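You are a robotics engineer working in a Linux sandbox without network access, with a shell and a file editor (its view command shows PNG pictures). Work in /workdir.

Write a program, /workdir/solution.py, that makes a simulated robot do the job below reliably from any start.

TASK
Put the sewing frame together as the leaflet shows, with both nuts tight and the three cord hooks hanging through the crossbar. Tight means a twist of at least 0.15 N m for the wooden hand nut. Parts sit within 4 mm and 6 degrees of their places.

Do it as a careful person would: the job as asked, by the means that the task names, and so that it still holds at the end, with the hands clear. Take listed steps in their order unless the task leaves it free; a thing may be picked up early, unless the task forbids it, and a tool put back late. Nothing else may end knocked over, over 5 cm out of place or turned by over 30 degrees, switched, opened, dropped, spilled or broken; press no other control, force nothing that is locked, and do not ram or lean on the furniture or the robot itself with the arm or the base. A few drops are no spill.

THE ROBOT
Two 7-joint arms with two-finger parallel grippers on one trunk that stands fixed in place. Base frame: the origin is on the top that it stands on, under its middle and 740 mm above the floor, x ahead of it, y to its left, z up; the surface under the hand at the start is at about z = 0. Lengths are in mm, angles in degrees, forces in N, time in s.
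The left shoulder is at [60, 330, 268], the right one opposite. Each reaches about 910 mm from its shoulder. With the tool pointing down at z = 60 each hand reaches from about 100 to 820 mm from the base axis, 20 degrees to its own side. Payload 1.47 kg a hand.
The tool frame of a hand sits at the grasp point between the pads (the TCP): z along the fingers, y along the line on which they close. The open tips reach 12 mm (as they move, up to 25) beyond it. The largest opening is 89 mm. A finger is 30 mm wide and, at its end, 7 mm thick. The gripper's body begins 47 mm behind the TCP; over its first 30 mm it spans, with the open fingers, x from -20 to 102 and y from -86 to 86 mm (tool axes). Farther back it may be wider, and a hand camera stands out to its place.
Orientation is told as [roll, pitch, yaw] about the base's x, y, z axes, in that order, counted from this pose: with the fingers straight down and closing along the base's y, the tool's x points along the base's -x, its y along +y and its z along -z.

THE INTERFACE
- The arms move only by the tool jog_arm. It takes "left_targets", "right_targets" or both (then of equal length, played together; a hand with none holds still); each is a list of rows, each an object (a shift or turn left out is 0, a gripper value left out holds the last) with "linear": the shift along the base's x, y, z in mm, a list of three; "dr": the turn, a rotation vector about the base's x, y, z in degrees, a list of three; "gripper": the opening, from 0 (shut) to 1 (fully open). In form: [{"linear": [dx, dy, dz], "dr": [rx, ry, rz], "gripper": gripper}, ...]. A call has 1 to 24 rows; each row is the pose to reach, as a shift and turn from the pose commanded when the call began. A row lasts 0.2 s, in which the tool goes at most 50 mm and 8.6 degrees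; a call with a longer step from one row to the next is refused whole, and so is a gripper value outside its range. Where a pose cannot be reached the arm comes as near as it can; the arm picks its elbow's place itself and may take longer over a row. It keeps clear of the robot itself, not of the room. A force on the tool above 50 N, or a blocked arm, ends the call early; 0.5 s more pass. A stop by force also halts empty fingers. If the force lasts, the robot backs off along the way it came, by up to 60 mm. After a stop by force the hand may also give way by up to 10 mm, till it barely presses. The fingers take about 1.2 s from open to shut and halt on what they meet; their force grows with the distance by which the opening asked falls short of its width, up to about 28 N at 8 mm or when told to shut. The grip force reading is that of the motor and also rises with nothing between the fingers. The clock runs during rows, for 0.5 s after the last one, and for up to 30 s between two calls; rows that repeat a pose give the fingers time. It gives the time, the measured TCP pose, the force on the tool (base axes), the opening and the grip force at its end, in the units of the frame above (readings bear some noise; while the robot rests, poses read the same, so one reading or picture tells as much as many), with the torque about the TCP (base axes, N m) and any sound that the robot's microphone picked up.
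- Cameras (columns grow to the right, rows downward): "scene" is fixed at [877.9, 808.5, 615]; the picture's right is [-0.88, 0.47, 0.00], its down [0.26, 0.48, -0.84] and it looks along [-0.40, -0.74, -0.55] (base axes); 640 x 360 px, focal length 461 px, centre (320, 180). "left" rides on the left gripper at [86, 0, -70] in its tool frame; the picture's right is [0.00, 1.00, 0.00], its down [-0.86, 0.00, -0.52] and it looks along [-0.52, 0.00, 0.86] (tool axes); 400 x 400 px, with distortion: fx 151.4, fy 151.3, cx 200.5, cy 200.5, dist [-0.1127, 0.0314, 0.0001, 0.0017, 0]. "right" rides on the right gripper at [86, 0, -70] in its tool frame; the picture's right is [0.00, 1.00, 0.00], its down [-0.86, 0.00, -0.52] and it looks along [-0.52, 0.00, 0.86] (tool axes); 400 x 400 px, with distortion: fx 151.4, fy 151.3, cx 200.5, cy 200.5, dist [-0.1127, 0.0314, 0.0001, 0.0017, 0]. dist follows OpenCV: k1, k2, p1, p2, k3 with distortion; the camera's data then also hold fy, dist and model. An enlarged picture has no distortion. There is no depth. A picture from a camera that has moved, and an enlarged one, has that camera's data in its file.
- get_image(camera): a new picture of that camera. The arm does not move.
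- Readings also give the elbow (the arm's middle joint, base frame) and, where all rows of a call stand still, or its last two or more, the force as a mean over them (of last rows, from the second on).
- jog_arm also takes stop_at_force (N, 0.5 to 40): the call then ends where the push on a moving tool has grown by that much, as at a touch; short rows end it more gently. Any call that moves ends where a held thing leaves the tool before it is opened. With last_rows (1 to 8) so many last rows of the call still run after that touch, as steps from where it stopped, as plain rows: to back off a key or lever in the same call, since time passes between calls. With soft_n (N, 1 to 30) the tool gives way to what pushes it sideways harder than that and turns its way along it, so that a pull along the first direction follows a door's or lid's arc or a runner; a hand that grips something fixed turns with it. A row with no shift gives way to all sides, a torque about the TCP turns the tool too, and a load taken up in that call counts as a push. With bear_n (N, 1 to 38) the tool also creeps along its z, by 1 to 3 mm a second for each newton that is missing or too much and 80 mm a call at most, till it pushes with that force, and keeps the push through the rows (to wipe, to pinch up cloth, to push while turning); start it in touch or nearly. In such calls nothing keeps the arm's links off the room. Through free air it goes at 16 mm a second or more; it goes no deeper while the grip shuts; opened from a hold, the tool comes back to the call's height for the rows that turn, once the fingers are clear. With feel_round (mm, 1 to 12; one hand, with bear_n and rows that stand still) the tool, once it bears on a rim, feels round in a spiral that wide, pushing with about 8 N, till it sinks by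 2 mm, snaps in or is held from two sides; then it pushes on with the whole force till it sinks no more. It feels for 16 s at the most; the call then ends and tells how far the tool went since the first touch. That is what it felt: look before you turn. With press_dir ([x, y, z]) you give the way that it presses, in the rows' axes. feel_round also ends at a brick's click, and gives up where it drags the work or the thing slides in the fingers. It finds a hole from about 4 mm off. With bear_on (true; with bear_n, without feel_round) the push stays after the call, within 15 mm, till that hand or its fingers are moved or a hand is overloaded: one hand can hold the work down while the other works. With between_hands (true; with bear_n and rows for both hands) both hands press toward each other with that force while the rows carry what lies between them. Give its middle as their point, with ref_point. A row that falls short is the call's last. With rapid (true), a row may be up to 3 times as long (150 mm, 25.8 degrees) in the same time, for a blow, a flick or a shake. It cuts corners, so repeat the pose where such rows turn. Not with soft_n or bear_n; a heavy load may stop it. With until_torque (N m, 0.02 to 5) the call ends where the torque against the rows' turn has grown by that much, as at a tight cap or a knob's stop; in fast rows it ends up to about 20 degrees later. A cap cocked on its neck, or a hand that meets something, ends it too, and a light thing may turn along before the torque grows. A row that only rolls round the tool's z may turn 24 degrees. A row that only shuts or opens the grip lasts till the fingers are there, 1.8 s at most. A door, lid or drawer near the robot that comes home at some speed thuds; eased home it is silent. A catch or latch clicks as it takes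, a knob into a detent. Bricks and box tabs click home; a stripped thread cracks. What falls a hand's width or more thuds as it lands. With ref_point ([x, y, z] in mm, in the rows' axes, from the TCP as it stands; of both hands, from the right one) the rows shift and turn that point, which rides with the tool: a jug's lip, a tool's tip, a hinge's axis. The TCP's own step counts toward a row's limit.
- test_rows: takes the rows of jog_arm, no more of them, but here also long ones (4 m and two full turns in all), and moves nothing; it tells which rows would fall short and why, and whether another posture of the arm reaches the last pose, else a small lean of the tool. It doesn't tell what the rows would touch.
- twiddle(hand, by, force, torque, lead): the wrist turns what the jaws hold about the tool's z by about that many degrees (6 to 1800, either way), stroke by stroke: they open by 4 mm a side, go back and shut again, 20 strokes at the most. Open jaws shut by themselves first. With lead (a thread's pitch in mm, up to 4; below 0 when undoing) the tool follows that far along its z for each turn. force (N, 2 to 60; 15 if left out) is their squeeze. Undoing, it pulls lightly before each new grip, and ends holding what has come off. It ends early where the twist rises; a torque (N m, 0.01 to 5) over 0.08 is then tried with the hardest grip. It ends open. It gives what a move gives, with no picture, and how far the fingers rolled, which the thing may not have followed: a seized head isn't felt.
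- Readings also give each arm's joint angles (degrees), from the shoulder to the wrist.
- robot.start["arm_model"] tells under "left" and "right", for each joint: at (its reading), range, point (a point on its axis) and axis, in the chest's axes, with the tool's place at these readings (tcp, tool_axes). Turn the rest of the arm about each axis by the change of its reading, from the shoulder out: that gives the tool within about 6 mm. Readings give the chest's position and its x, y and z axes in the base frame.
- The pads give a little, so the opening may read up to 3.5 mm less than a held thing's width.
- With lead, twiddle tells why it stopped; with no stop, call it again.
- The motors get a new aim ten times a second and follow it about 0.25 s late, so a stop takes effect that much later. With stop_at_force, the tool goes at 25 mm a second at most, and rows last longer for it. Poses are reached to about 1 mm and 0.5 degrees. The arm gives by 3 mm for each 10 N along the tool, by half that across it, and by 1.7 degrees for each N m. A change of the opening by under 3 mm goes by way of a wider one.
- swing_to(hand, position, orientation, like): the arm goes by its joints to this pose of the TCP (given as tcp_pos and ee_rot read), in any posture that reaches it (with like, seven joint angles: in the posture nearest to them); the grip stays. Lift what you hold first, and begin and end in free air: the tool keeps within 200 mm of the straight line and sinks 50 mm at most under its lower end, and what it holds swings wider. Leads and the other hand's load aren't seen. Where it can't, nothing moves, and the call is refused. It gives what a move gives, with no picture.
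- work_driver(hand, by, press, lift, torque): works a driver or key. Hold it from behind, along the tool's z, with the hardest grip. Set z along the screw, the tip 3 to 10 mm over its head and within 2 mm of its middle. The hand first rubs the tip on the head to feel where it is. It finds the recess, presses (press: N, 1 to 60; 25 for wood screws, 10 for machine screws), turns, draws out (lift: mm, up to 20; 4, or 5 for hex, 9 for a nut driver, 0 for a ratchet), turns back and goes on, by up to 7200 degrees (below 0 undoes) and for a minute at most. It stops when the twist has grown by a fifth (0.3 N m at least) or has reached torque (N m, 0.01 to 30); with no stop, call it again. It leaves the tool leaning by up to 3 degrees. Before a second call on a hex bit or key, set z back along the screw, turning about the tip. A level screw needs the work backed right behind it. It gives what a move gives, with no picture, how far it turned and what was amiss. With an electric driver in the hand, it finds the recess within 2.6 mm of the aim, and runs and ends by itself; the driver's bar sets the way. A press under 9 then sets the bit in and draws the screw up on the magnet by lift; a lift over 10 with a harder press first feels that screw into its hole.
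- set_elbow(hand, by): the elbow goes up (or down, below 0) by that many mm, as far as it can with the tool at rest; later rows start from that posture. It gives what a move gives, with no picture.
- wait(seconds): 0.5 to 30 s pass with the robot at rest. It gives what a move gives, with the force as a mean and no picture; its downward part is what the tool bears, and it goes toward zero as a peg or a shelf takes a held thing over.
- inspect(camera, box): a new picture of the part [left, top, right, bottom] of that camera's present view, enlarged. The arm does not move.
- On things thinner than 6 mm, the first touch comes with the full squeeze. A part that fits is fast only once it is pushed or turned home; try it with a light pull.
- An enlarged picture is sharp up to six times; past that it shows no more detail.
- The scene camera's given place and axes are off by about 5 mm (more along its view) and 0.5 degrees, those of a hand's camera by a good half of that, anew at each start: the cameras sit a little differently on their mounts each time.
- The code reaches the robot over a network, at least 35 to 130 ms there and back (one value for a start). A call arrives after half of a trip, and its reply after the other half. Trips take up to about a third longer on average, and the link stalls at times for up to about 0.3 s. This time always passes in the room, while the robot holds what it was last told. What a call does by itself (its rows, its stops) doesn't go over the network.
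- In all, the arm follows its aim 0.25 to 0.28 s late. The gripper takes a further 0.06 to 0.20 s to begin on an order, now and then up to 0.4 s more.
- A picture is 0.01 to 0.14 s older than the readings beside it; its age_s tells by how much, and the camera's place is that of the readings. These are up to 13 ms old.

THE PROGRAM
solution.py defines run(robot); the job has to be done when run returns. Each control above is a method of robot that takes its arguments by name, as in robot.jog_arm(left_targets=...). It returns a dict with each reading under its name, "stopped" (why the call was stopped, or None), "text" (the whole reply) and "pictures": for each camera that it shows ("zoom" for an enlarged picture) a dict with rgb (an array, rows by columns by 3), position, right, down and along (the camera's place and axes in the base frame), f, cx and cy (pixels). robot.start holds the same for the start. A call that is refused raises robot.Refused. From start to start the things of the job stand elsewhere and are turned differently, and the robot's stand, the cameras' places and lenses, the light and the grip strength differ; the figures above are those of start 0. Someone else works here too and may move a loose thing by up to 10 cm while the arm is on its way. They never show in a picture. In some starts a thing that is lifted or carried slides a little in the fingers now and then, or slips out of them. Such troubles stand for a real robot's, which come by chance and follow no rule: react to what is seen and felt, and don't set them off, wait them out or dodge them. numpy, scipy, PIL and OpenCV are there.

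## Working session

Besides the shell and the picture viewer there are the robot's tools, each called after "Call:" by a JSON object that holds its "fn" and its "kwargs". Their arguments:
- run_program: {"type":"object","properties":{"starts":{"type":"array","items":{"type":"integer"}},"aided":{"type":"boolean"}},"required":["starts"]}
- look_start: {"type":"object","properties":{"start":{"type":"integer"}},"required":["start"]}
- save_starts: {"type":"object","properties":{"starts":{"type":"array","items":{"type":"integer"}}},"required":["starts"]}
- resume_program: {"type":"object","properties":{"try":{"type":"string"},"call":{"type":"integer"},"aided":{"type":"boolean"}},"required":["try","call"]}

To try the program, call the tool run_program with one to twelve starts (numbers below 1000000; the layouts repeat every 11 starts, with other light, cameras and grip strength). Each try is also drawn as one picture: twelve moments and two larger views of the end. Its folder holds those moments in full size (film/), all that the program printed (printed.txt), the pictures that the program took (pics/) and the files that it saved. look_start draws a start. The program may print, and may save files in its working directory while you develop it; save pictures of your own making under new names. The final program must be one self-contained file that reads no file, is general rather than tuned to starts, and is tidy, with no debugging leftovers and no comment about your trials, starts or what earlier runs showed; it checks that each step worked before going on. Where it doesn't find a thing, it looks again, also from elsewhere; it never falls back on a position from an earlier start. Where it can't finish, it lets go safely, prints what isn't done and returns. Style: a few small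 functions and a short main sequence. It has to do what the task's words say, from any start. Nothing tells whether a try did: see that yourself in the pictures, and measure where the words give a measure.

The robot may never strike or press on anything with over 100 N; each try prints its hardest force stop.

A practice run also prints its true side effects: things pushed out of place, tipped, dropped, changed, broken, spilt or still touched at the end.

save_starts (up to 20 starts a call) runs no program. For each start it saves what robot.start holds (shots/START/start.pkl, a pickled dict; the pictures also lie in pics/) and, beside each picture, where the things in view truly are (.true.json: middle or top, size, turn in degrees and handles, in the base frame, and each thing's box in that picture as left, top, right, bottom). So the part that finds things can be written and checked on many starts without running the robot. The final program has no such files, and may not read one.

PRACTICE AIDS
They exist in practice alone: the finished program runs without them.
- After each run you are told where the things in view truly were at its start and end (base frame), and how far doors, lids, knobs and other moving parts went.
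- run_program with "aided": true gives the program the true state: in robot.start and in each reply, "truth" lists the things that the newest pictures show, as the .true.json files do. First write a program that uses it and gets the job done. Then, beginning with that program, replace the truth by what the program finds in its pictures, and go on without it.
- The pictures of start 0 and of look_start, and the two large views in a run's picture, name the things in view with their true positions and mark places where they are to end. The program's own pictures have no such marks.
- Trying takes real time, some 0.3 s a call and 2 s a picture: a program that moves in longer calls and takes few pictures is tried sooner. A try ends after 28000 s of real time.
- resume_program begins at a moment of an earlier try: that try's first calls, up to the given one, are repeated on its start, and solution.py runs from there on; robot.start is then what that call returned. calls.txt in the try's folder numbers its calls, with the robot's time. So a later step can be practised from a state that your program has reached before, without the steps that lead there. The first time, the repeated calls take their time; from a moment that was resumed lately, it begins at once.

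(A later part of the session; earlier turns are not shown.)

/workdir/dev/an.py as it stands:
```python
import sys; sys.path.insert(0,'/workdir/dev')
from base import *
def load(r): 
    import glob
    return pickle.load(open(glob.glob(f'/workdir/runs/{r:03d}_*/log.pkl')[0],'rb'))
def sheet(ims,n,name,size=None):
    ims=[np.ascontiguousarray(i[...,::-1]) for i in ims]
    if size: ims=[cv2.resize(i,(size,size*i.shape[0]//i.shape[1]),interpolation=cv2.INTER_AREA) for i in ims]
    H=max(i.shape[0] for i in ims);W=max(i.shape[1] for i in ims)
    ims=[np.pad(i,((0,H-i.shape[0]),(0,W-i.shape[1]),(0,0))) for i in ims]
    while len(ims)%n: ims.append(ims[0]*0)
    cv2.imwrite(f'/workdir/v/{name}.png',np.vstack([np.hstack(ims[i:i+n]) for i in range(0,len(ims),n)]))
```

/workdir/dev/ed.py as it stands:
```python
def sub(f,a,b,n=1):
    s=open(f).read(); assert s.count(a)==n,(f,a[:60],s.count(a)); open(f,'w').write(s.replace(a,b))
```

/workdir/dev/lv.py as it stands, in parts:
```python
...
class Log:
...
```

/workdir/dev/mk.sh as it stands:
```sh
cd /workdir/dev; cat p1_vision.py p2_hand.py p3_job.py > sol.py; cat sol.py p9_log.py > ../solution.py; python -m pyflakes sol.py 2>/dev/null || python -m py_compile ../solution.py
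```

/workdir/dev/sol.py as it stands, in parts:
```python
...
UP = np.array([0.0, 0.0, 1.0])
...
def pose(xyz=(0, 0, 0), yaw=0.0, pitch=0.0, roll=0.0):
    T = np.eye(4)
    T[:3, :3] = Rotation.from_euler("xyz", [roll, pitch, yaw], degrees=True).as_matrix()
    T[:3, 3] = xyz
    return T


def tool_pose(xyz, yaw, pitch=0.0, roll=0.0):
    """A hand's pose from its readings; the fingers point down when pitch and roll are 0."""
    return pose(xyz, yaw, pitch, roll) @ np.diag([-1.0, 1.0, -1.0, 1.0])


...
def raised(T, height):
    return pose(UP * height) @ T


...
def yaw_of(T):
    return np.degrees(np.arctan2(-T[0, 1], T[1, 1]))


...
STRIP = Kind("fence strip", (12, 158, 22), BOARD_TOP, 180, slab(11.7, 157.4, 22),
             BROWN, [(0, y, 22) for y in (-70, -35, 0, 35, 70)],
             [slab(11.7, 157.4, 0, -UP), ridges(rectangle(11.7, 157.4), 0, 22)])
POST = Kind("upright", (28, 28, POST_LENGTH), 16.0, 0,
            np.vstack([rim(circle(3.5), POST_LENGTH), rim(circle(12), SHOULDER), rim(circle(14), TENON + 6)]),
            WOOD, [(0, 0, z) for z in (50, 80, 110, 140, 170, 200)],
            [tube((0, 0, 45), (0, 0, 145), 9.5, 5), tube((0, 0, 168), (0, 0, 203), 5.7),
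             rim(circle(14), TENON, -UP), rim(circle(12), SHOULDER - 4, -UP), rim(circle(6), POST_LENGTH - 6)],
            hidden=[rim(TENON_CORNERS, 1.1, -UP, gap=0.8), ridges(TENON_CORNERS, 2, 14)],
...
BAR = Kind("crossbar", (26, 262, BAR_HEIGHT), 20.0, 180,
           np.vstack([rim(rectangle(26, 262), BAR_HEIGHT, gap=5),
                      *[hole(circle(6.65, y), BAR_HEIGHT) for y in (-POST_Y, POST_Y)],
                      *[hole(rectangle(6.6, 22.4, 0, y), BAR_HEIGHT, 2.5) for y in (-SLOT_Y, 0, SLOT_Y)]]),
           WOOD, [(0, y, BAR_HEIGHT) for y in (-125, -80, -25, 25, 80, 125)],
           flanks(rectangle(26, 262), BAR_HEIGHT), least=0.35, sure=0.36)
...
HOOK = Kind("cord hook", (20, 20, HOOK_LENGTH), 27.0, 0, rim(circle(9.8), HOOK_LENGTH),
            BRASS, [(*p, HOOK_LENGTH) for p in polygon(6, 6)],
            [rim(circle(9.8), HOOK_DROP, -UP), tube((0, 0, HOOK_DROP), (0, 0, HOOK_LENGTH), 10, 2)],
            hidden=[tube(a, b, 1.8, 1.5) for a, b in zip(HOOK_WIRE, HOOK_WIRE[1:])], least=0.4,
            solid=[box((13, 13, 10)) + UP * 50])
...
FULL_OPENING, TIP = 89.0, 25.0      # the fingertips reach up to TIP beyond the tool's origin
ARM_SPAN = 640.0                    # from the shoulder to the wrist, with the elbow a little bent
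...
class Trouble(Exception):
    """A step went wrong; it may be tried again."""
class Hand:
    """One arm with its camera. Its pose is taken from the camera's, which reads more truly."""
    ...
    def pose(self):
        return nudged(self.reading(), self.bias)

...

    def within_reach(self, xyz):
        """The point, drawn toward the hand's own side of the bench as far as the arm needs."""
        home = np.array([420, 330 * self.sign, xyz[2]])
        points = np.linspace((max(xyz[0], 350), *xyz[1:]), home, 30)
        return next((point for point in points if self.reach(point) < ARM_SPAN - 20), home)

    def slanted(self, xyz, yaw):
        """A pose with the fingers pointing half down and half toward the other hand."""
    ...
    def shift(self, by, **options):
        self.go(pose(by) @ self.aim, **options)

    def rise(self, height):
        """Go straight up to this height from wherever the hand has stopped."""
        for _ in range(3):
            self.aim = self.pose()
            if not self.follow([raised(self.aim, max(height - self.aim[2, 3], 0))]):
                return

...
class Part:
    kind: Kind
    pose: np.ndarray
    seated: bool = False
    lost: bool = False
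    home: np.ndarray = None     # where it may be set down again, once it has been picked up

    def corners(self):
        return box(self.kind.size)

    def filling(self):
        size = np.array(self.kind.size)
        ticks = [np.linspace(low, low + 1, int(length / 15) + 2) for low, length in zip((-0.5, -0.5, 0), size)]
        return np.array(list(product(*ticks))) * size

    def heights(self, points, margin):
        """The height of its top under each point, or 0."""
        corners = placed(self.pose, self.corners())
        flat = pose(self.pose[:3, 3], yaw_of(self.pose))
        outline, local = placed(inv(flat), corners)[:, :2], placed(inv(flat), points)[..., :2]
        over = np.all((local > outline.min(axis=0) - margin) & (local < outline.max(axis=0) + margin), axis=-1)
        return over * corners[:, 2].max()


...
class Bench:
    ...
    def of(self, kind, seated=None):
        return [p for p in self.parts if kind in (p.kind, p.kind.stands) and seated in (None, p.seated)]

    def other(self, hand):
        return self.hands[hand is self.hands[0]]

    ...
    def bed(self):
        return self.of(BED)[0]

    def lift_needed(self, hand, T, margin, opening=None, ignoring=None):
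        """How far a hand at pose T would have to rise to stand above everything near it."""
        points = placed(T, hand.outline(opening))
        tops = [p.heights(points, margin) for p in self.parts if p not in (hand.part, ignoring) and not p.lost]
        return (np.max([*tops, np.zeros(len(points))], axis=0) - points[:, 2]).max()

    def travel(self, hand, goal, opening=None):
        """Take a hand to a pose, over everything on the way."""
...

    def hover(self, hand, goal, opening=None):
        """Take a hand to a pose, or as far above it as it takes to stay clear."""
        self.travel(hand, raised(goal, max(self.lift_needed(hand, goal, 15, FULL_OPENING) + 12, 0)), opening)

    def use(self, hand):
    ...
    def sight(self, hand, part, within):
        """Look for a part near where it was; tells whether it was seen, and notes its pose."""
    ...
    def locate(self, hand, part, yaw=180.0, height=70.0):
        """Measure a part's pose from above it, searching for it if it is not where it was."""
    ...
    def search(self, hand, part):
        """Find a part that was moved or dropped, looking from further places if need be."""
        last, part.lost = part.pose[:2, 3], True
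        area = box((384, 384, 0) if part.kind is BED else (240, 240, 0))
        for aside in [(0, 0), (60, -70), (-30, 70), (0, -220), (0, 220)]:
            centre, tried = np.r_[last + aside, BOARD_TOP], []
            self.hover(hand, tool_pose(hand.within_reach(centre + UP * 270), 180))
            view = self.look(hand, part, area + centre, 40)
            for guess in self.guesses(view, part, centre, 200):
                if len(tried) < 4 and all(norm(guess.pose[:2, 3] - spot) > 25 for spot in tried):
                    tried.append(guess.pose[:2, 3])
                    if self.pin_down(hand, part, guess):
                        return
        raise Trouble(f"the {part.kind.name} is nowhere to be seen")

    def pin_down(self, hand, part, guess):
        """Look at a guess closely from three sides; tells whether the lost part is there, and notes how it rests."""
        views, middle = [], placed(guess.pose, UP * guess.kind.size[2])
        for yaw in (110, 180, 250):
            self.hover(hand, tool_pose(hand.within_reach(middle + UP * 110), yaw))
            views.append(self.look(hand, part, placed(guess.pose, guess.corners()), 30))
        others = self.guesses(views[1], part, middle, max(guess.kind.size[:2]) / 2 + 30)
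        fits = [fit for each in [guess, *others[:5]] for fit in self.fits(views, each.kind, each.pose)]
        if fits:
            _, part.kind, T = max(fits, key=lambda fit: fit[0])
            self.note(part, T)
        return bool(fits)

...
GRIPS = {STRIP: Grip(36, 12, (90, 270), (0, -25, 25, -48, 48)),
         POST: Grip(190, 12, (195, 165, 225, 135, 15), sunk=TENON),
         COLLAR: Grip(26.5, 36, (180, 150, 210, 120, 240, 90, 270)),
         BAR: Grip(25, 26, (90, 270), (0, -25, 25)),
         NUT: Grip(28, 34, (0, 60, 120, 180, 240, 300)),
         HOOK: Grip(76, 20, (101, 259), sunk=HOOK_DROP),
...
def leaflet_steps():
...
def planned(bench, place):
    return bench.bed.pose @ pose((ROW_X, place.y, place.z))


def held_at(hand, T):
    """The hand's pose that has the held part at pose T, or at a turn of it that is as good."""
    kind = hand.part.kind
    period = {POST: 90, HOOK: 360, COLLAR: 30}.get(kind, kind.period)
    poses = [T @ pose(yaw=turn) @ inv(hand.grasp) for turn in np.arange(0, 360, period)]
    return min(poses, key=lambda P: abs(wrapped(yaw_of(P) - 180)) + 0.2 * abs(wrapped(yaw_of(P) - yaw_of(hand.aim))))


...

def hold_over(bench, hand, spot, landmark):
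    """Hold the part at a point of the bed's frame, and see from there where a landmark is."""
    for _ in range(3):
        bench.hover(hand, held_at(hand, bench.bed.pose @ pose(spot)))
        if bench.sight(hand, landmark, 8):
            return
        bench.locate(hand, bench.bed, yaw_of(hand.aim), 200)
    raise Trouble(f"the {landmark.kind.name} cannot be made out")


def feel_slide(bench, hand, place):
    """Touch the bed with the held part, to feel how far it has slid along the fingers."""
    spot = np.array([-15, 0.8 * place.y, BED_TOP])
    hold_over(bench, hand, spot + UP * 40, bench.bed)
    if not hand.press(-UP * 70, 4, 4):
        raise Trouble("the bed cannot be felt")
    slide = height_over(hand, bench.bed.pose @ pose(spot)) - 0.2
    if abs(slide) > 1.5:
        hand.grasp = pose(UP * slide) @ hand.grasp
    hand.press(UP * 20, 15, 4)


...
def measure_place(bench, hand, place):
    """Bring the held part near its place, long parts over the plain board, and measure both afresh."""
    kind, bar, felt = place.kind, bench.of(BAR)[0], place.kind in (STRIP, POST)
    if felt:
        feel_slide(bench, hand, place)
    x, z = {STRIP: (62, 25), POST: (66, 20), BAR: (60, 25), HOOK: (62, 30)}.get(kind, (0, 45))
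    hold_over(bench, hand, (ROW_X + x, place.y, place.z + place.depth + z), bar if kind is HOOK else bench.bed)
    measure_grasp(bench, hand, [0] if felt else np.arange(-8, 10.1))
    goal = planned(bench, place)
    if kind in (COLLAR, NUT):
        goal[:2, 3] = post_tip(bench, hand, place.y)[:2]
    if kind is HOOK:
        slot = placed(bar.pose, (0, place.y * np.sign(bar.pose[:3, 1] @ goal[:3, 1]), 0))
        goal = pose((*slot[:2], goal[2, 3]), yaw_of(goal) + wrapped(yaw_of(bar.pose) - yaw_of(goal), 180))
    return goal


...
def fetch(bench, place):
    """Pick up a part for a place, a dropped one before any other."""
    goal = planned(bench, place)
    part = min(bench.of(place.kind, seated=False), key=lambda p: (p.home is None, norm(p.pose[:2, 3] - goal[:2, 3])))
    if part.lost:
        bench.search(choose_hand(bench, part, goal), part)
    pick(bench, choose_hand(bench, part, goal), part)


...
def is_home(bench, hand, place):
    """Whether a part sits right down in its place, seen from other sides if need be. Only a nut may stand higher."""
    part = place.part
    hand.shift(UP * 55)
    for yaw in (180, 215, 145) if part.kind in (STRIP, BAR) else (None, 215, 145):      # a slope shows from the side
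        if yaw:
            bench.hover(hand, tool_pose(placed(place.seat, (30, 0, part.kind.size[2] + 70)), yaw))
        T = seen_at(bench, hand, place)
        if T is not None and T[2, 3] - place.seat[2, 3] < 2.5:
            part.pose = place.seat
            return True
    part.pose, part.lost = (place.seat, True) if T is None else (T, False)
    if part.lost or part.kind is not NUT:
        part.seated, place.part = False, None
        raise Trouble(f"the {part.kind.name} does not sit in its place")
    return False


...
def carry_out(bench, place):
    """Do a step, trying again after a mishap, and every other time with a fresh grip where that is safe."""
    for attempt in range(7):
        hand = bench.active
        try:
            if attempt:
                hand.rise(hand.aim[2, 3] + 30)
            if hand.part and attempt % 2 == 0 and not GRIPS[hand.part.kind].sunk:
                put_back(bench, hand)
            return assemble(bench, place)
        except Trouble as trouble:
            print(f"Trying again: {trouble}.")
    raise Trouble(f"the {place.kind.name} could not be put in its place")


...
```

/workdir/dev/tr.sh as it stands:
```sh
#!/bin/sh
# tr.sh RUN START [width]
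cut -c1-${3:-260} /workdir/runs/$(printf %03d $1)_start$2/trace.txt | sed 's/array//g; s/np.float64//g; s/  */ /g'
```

```bash
cd /workdir/dev; N=14 python rep.py 29; python - <<'E'
from lv import *
L=Log(29,58)
for n,k,r in L.calls[-32:-8]:
    h='right' if 'right_targets' in k or k.get('hand')=='right' else 'left'
    rows=k.get(h+'_targets',[{}])
    print(n,h[0],len(rows),rows[-1].get('linear'),r['time'],r[h+'_tcp_pos'],r[h+'_ee_rot'],r[h+'_width'],np.round(r[h+'_joint angles']).astype(int),str(r['stopped'])[:40])
print(L.calls[-20][2]['text'][:600])
E
```

```text
--- 56 889.1 fen upr upr col col cro han han cor cor cor
    177.5 c83 v37 FELT 1.7
    279.0 c149 v56 MISS r collar 10 [ 512.4 -358.3 12. ] -0.0
    280.7 c151 v57 MISS r collar 15 [ 512.4 -358.3 12. ] -0.0
    280.7 c151 v57 SEARCH collar [ 512.4 -358.3 12. ] rpy[0. 0. 0.]
    294.2 c159 v61 PIN True collar [ 452.5 -359.2 12. ] rpy[0. 0. 0.] -> [ 452.8 -359.5 12. ] rpy[0. 0. 0.]
    860.2 c358 v97 MISS l crossbar 8 [433.3 -73.3 194.5] 0.2
--- 57 839.7 fen upr upr col col cro han han cor cor cor
--- 58 213.8 fenF upr upr upr upr upr upr upr
    189.4 c94 v37 FELT 2.1
    191.6 c98 v40 grasp upright 0.12 moved [13.3 -1.8 -0.5 1.1 3.7 18. ] w 11.0 yaw -17.7
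    194.7 c99 v40 . jog r [] [499.4, 140.1, 259.3] F [0.3, 0.1, 0.0] stopped in row 1 (right hand): the held thing left the tool; the commanded pose is now the measured one
    196.2 c100 v40 TROUBLE the upright slipped out of the fingers
    198.6 c102 v40 TROUBLE the right hand did not get there: None
    200.1 c104 v40 TROUBLE the right hand did not get there: None
    201.7 c106 v40 TROUBLE the right hand did not get there: None
    203.4 c108 v40 TROUBLE the right hand did not get there: None
    205.0 c110 v40 TROUBLE the right hand did not get there: None
    206.6 c112 v40 TROUBLE the right hand did not get there: None
    206.6 c112 v40 TROUBLE the upright could not be put in its place
--- 59 1023.1 fen upr upr upr upr col col cro cro han han cor cor cor
    184.4 c85 v40 . jog r [] [433.3, 137.5, 257.6] F [0.4, 0.4, -1.1] stopped in row 6 (right hand): the held thing left the tool; the commanded pose is now the measured one
    186.1 c86 v40 TROUBLE the upright slipped out of the fingers
    188.5 c89 v41 seat upright None [0. 0. 0. 0. 0. 0.]
    191.4 c91 v42 seat upright None [0. 0. 0. 0. 0. 0.]
    194.9 c93 v43 seat upright None [0. 0. 0. 0. 0. 0.]
    194.9 c93 v43 TROUBLE the upright does not sit in its place
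    196.3 c94 v43 SEARCH upright [433.5 138.5 20. ] rpy[0. 0. 0.2]
    230.2 c105 v47 PIN True upright [485.7 137.2 12. ] rpy[0. 0. 0.] -> [486. 137.3 12. ] rpy[0. 0. 0.]
    415.0 c205 v75 . jog l [] [531.3, 26.6, 266.6] F [-0.3, -1.1, 2.0] stopped in row 9 (left hand): the held thing left the tool; the commanded pose is now the measured one
    416.7 c206 v75 TROUBLE the crossbar slipped out of the fingers
    417.9 c207 v75 SEARCH crossbar [531.8 26.8 242.1] rpy[-0.3 -0.2 0. ]
    439.4 c215 v79 PIN True crossbar [573.3 26. 12. ] rpy[0. 0. 0.] -> [570.3 26. 16. ] rpy[ 0.1 15.2 -0. ]
--- 60 871.8 fenFFFF!! upr upr col col cro han han cor cor cor
--- 61 865.8 fen upr upr col col cro han han cor cor cor
--- 62 840.4 fen upr uprF col col cro han han cor cor cor
--- 63 881.5 fen upr upr col col cro han han cor cor cor
--- 64 905.4 fen upr!! upr col col cro han han cor cor cor cor cor cor cor
    128.5 c56 v31 FELT 2.8
    757.2 c304 v79 TROUBLE the cord hook slipped out of the fingers
    758.3 c305 v79 SEARCH cord hook [496.6 -23.7 238.2] rpy[0. 0. 0.2]
    798.8 c315 v83 PIN False cord hook [532.9 -51.6 0. ] rpy[0. 0. 0.] ->
    816.5 c321 v86 PIN False cord hook [493.2 -38.2 0. ] rpy[0. 0. 0.] ->
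    834.5 c327 v89 PIN False cord hook L [479. -65.4 48. ] rpy[ 0. 0. -4.5] ->
    851.7 c333 v92 PIN False cord hook L [477.7 -17.4 48. ] rpy[ 0. 0. 165.3] ->
    887.9 c341 v96 PIN True cord hook [475.1 -41.1 27. ] rpy[0. 0. 0.] -> [487.4 -37.3 11.3] rpy[ -3.5 -30.4 4. ]
    887.9 c341 v96 TROUBLE there is no room to grip the cord hook
    896.2 c342 v96 TROUBLE there is no room to grip the cord hook
    897.1 c343 v96 TROUBLE there is no room to grip the cord hook
    898.1 c344 v96 TROUBLE there is no room to grip the cord hook
    899.1 c345 v96 TROUBLE there is no room to grip the cord hook
    900.2 c346 v96 TROUBLE there is no room to grip the cord hook
--- 65 851.6 fen upr upr col col cro han han cor cor cor
    11.2 c18 v12 MISS l upright 10 [ 388.9 -159.8 16. ] -0.1
--- 66 926.4 fenFF upr upr!! col col cro han han cor cor cor
    12.5 c18 v12 MISS l upright 10 [ 389.4 -148.7 16. ] -0.1
--- 67 842.9 fen upr upr!! col col cro han han cor cor cor
jog_arm l 1 None 154.2 [433.1, 27.3, 75.5] [-0.5, 0.2, -89.9] 28.2 [ 42  15  -3 125   2  40 128] None
jog_arm l 3 [0.0, 0.0, 55.0] 155.4 [432.1, 26.7, 131.7] [-0.5, 0.2, -89.9] 28.2 [ 42   9  -3 122   1  49 129] None
jog_arm l 16 [30.778, -0.82, 0.117] 159.2 [464.5, 26.9, 130.8] [-0.2, 0.5, -179.7] 28.2 [ 32  13   5 118  -2  49  39] None
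jog_arm l 19 [-72.677, 373.782, 209.074] 163.8 [391.8, 400.8, 339.5] [-0.3, 0.3, 179.9] 28.2 [ 14 -30 -20 124 -10  84  -2] None
swing_to l 1 None 164.6 [391.0, 400.0, 339.4] [0.0, -0.1, 179.9] 28.2 [ 12 -29 -18 124  -9  84  -3] None
jog_arm r 12 [-3.562, 222.229, -44.015] 167.6 [383.2, -178.6, 296.2] [0.2, 0.1, 166.0] 89.0 [ 17 -24   7 129   3  75  37] None
jog_arm r 5 [3.823, 0.458, -41.035] 170.3 [386.5, -177.6, 256.4] [0.2, 0.1, 165.5] 29.9 [ 17 -22   7 134   3  68  37] None
jog_arm r 14 [1.016, -0.645, -50.669] 173.9 [388.8, -179.3, 204.8] [0.2, 0.1, 165.5] 29.9 [ 16 -20   8 140   3  59  37] None
jog_arm r 2 [-1.284, 1.055, 0.931] 174.9 [387.5, -177.9, 205.9] [0.2, 0.1, 165.5] 29.9 [ 17 -20   8 140   3  59  37] None
jog_arm r 1 None 176.3 [387.5, -177.9, 205.8] [0.1, 0.1, 165.5] 11.6 [ 17 -20   8 140   3  59  37] None
jog_arm r 13 [0.0, 0.0, 35.0] 179.5 [387.7, -177.8, 241.3] [0.2, 0.1, 165.5] 11.6 [ 16 -22   8 136   3  66  37] None
jog_arm r 16 [-4.501, 294.401, 37.297] 183.3 [382.9, 116.1, 278.3] [-0.1, 0.4, 165.1] 11.6 [31 16 27 91 -8 75 74] None
jog_arm r 19 [0.0, 0.0, -70.0] 187.5 [383.2, 116.7, 240.0] [-0.1, 0.3, 165.1] 11.6 [31 17 26 96 -8 69 74] stopped in row 12 (right hand): the forc
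jog_arm r 7 [0.0, 0.0, 20.0] 189.4 [382.5, 116.0, 258.9] [0.3, 0.1, 165.1] 11.6 [31 16 27 93 -8 73 74] None
jog_arm r 8 [115.765, 22.953, -0.118] 191.6 [499.3, 139.9, 258.3] [0.2, 0.1, 165.1] 11.0 [ 34  39  22  60 -14  84  68] None
jog_arm r 6 [-66.513, -1.689, -3.576] 194.7 [499.4, 140.1, 259.3] [0.2, 0.1, 165.1] 0.1 [ 34  39  22  59 -14  84  68] stopped in row 1 (right hand): the held 
jog_arm r 1 None 196.2 [499.4, 140.1, 258.8] [0.2, 0.1, 165.1] 50.5 [ 34  39  22  60 -14  84  68] None
jog_arm r 3 [0.0, 0.0, 30.5] 197.4 [498.9, 141.1, 288.3] [0.2, 0.1, 165.1] 50.5 [ 36  40  22  52 -14  90  68] None
jog_arm r 3 [0.0, 0.0, 55.0] 198.6 [498.5, 141.2, 333.4] [0.2, 0.1, 165.1] 50.5 [ 43  52  18  22 -15 107  65] None
jog_arm r 3 [0.0, 0.0, 30.0] 199.4 [497.4, 140.4, 336.8] [0.2, 0.1, 165.1] 50.5 [ 43  52  18  22 -15 107  65] None
jog_arm r 3 [0.0, 0.0, 55.0] 200.1 [496.2, 140.0, 337.6] [0.2, 0.1, 165.1] 50.5 [ 44  53  17  19 -15 109  65] None
jog_arm r 3 [0.0, 0.0, 30.0] 200.9 [495.6, 139.3, 340.8] [0.1, 0.2, 165.1] 50.5 [ 44  52  17  20 -14 108  65] None
jog_arm r 3 [0.0, 0.0, 55.0] 201.7 [494.5, 138.6, 342.9] [0.1, 0.2, 165.1] 50.1 [ 44  51  17  21 -14 108  65] None
jog_arm r 3 [0.0, 0.0, 30.0] 202.5 [493.7, 137.6, 345.9] [0.1, 0.2, 165.1] 50.2 [ 44  51  17  22 -14 108  65] None
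time: 187.5
left_tcp_pos: [391.1, 400.1, 339.6]
left_ee_rot: [0.0, -0.1, 179.9]
left_contact_force: [-0.3, 0.0, -0.1]
left_torque: [0.0, 0.01, -0.01]
left_width: 28.2
left_gripper_force: 0.1
left_joint angles: [11.7, -28.8, -17.9, 124.2, -8.5, 83.7, -3.2]
left_elbow: [-33.2, 366.5, 548.8]
right_tcp_pos: [383.2, 116.7, 240.0]
right_ee_rot: [-0.1, 0.3, 165.1]
right_contact_force: [0.0, 0.3, 0.5]
right_torque: [-0.04, 0.0, 0.02]
right_width: 11.6
right_gripper_force: 28.1
right_joint angles: [31.2, 16.6, 26.5, 95.8, -8.2, 69.2, 74.5]
right_elbow: [156.4, -244.2, 536.2]
right joints allow a turn a
```

```bash
cd /workdir/dev; python - <<'E'
from lv import *
import glob
class H: pass
def reach(sign,p): h=H(); h.sign=sign; return Hand.reach(h,p)
for s in (44,45,46):
    L=Log(28,s); out=[]
    for n,k,r in L.calls:
        h='right' if 'right_targets' in k or k.get('hand')=='right' else 'left'
        d=reach(1 if h=='left' else -1,r[h+'_tcp_pos'])
        if d>605: out.append(f"{h[0]}{r['time']:.0f}:{d:.0f}{np.round(r[h+'_tcp_pos']).astype(int)}e{r[h+'_joint angles'][3]:.0f}")
    print(s,len(out),out[:14])
for y0 in (127,27,-73):
    for pl in leaflet_steps():
        g=GRIPS[pl.kind]; x,z={STRIP: (62, 25), POST: (66, 20), BAR: (60, 25), HOOK: (62, 30)}.get(pl.kind, (0, 45))
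        for sign in (1,-1):
            y=y0+pl.y; t=reach(sign,(433,y,300))
            m=reach(sign,(433+x,y,12+pl.z+pl.depth+z+g.height)); i=reach(sign,(463,y,12+pl.z+pl.kind.size[2]+70))
            if max(m,i)>615: print(y0,pl.kind.name,pl.y,sign,'there',round(t),'measure',round(m),'check',round(i))
E
```

```text
44 0 []
45 10 ['l372:627[ 435 -184  303]e53', 'l375:614[ 434 -184  272]e62', 'l376:614[ 432 -184  275]e62', 'l377:615[ 433 -185  274]e61', 'l378:610[ 433 -185  263]e64', 'l379:610[ 433 -185  262]e64', 'l380:610[ 433 -185  263]e64', 'l383:606[ 434 -184  253]e66', 'l552:623[ 434 -185  293]e56', 'l768:627[ 497 -124  314]e52']
46 1 ['r173:613[498 139 258]e61']
127 upright 112.0 -1 there 666 measure 685 check 681
127 collar 112.0 -1 there 666 measure 666 check 667
127 hand nut 112.0 -1 there 666 measure 667 check 679
127 cord hook 0 -1 there 585 measure 628 check 598
127 cord hook 50.0 -1 there 620 measure 661 check 632
-73 upright -112.0 1 there 626 measure 646 check 642
-73 collar -112.0 1 there 626 measure 626 check 627
-73 hand nut -112.0 1 there 626 measure 627 check 639
-73 cord hook -50.0 1 there 582 measure 625 check 595
```

```bash
cd /workdir/dev; grep -n "hover(\|within_reach" p2_hand.py p3_job.py | cut -c1-150; python - <<'E'
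from ed import sub
sub('p2_hand.py','''    def within_reach(self, xyz):
        """The point, drawn toward the hand's own side of the bench as far as the arm needs."""
        home = np.array([420, 330 * self.sign, xyz[2]])
        points = np.linspace((max(xyz[0], 350), *xyz[1:]), home, 30)
        return next((point for point in points if self.reach(point) < ARM_SPAN - 20), home)

''','')
sub('p3_job.py','''    def hover(self, hand, goal, opening=None):
        """Take a hand to a pose, or as far above it as it takes to stay clear."""
        self.travel(hand, raised(goal, max(self.lift_needed(hand, goal, 15, FULL_OPENING) + 12, 0)), opening)
''','''    def hover(self, hand, goal):
        """Take a hand to a pose to look from: higher if it must stay clear, nearer if the arm is too short."""
        x, y, z = goal[:3, 3]
        for point in np.linspace((max(x, 350), y, z), (420, 330 * hand.sign, z), 30):
            T = pose(point - goal[:3, 3]) @ goal
            T = raised(T, max(self.lift_needed(hand, T, 15, FULL_OPENING) + 12, 0))
            if hand.reach(T[:3, 3]) < ARM_SPAN - 10:
                break
        self.travel(hand, T)
''')
sub('p3_job.py','tool_pose(hand.within_reach(centre + UP * 270), 180)','tool_pose(centre + UP * 270, 180)')
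sub('p3_job.py','tool_pose(hand.within_reach(middle + UP * 110), yaw)','tool_pose(middle + UP * 110, yaw)')
sub('p3_job.py','''    part = place.part
    hand.shift(UP * 55)
''','''    part = place.part
    hand.rise(place.seat[2, 3] + GRIPS[place.kind].height + 55)
''')
sub('p3_job.py','''                hand.rise(hand.aim[2, 3] + 30)
''','''                hand.rise(min(hand.aim[2, 3] + 30, 300))
''')
sub('p3_job.py','''    home: np.ndarray = None     # where it may be set down again, once it has been picked up
''','''    home: np.ndarray = None     # where it may be set down again, once it has been picked up
    fetches: int = 0            # how often a hand has set out for it
''')
sub('p3_job.py','''    """Pick up a part for a place, a dropped one before any other."""
    goal = planned(bench, place)
    part = min(bench.of(place.kind, seated=False), key=lambda p: (p.home is None, norm(p.pose[:2, 3] - goal[:2, 3])))
''','''    """Pick up a part for a place: a dropped one before any other, unless it keeps giving trouble."""
    goal = planned(bench, place)
    part = min(bench.of(place.kind, seated=False),
               key=lambda p: (p.fetches > 3, p.home is None, norm(p.pose[:2, 3] - goal[:2, 3])))
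    part.fetches += 1
''')
E
sh mk.sh; awk 'length>120' sol.py; python -c "import sol"; sh tr.sh 29 56 200 | sed -n '/^ *8[4-9][0-9]\./p' | grep -v "\. jog" | head -12; python lv.py 29 56 96 97 98
```

```text
p2_hand.py:77:    def within_reach(self, xyz):
p3_job.py:90:    def hover(self, hand, goal, opening=None):
p3_job.py:189:                self.hover(hand, tool_pose(placed(part.pose, UP * (part.kind.size[2] + height)), yaw))
p3_job.py:210:            self.hover(hand, tool_pose(hand.within_reach(centre + UP * 270), 180))
p3_job.py:223:            self.hover(hand, tool_pose(hand.within_reach(middle + UP * 110), yaw))
p3_job.py:246:                self.hover(hand, tool_pose(row + UP * height, yaw))
p3_job.py:501:        bench.hover(hand, held_at(hand, bench.bed.pose @ pose(spot)))
p3_job.py:664:            bench.hover(hand, tool_pose(placed(place.seat, (30, 0, part.kind.size[2] + 70)), yaw))
 840.1 c346 v94 seat cord hook -0.1 [-0.2 1. -0.1 0.3 -0.3 -0. ] 
 840.1 c346 v94 ==== cord hook 50.0
 844.1 c348 v95 sight l cord hook 15 [352.3 217.1 27. ] -0.1
 845.8 c350 v96 sight l cord hook 10 [352.3 217.2 27. ] -0.1
 860.2 c358 v97 MISS l crossbar 8 [433.3 -73.3 194.5] 0.2
 863.6 c360 v98 sight l frame bed 15 [397.2 -72.5 12. ] 0.1
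 867.1 c362 v99 sight l crossbar 8 [433.2 -73.3 194.5] 0.3
 867.1 c363 v100 grasp cord hook 0.74 moved [ 0.2 0.2 0.1 -0. 0.2 0. ] w 19.4 yaw 0.1 
 881.0 c368 v100 lowered True -0.6 [ 0.7 -0.6] from [-0.4 -0.2]
 883.3 c371 v101 seat cord hook -0.1 [ 0.5 0.6 -0.1 0.5 -0.1 0. ] 
 889.1 c373 v101 end cpu 88.941662626
```

View /workdir/v/a.png

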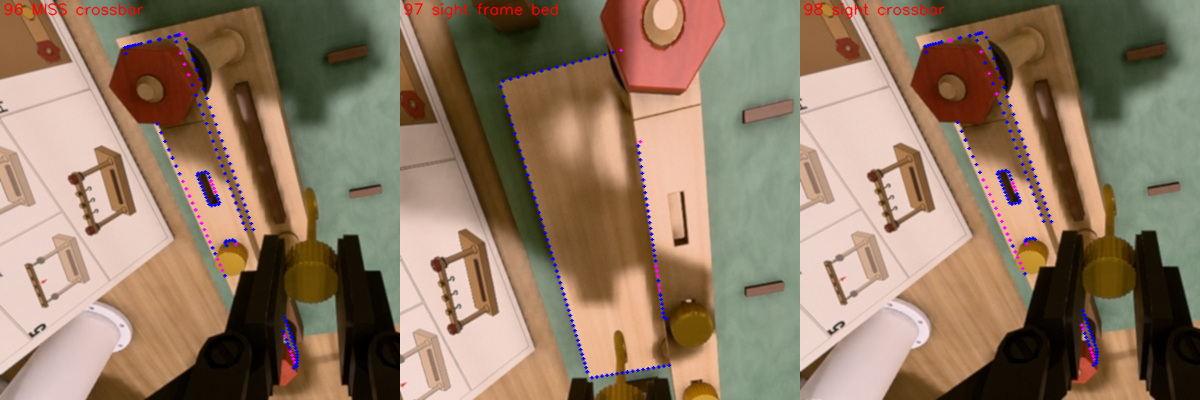

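```bash
cd /workdir/dev; python - <<'E'
from ed import sub
sub('p3_job.py','''def hold_over(bench, hand, spot, landmark):
    """Hold the part at a point of the bed's frame, and see from there where a landmark is."""
    for _ in range(3):
        bench.hover(hand, held_at(hand, bench.bed.pose @ pose(spot)))
        if bench.sight(hand, landmark, 8):
            return
        bench.locate(hand, bench.bed, yaw_of(hand.aim), 200)
    raise Trouble(f"the {landmark.kind.name} cannot be made out")
''','''def hold_over(bench, hand, spot):
    """Hold the part at a point of the bed's frame, and see from there, or else from higher up, where the bed is."""
    bench.hover(hand, held_at(hand, bench.bed.pose @ pose(spot)))
    if not bench.sight(hand, bench.bed, 8):
        bench.locate(hand, bench.bed, 180, 200)
        bench.hover(hand, held_at(hand, bench.bed.pose @ pose(spot)))
''')
sub('p3_job.py','hold_over(bench, hand, spot + UP * 40, bench.bed)','hold_over(bench, hand, spot + UP * 40)')
sub('p3_job.py','''    kind, bar, felt = place.kind, bench.of(BAR)[0], place.kind in (STRIP, POST)
''','''    kind, bar, felt = place.kind, bench.of(BAR)[0], place.kind in (STRIP, POST)
''')
sub('p3_job.py','place.z + place.depth + z), bar if kind is HOOK else bench.bed)','place.z + place.depth + z))')
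sub('p3_job.py','''    if kind is HOOK:
        slot =''','''    if kind is HOOK and bench.sight(hand, bar, 8):      # the crossbar has a little play on the uprights
        slot =''')
E
sh mk.sh; awk 'length>120' sol.py; python -c "import sol"; sed -n '/^def hold_over/,/^def sink/p' p3_job.py; cat p8_a.py
```

```text
def hold_over(bench, hand, spot):
    """Hold the part at a point of the bed's frame, and see from there, or else from higher up, where the bed is."""
    bench.hover(hand, held_at(hand, bench.bed.pose @ pose(spot)))
    if not bench.sight(hand, bench.bed, 8):
        bench.locate(hand, bench.bed, 180, 200)
        bench.hover(hand, held_at(hand, bench.bed.pose @ pose(spot)))


def feel_slide(bench, hand, place):
    """Touch the bed with the held part, to feel how far it has slid along the fingers."""
    spot = np.array([-15, 0.8 * place.y, BED_TOP])
    hold_over(bench, hand, spot + UP * 40)
    if not hand.press(-UP * 70, 4, 4):
        raise Trouble("the bed cannot be felt")
    slide = height_over(hand, bench.bed.pose @ pose(spot)) - 0.2
    if abs(slide) > 1.5:
        hand.grasp = pose(UP * slide) @ hand.grasp
    hand.press(UP * 20, 15, 4)


def post_tip(bench, hand, y):
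    """Where the tip of a seated upright is; it leans a little in its hole."""
    upright = bench.bed.pose @ pose((ROW_X, y, POST_FOOT))
    post = min(bench.of(POST), key=lambda p: norm(p.pose[:3, 3] - upright[:3, 3]))
    view = bench.look(hand, post, placed(upright, [UP * SHOULDER, UP * POST_LENGTH]), 16)
    leans = [upright @ pose(pitch=a, roll=b) for a, b in product(np.linspace(-1.2, 1.2, 13), repeat=2)]
    T = refine([view], POST_TIP, best_of([view], POST_TIP, leans, 0.4), (0, 0, 0, 1, 1, 0), (0.8, 0.5, 0.4))
    return placed(T if agreement([view], POST_TIP, T) > 0.5 else upright, UP * POST_LENGTH)


def measure_place(bench, hand, place):
    """Bring the held part near its place, long parts over the plain board, and measure both afresh."""
    kind, bar, felt = place.kind, bench.of(BAR)[0], place.kind in (STRIP, POST)
    if felt:
        feel_slide(bench, hand, place)
    x, z = {STRIP: (62, 25), POST: (66, 20), BAR: (60, 25), HOOK: (62, 30)}.get(kind, (0, 45))
    hold_over(bench, hand, (ROW_X + x, place.y, place.z + place.depth + z))
    measure_grasp(bench, hand, [0] if felt else np.arange(-8, 10.1))
    goal = planned(bench, place)
    if kind in (COLLAR, NUT):
        goal[:2, 3] = post_tip(bench, hand, place.y)[:2]
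    if kind is HOOK and bench.sight(hand, bar, 8):      # the crossbar has a little play on the uprights
        slot = placed(bar.pose, (0, place.y * np.sign(bar.pose[:3, 1] @ goal[:3, 1]), 0))
        goal = pose((*slot[:2], goal[2, 3]), yaw_of(goal) + wrapped(yaw_of(bar.pose) - yaw_of(goal), 180))
    return goal


def sink(hand, goal, depth):

_steps = leaflet_steps
def leaflet_steps():
    _DROPS[:] = [['fence strip', 0, 'carry'], ['upright', 0, 'carry']]
    return _steps()[:3]
```

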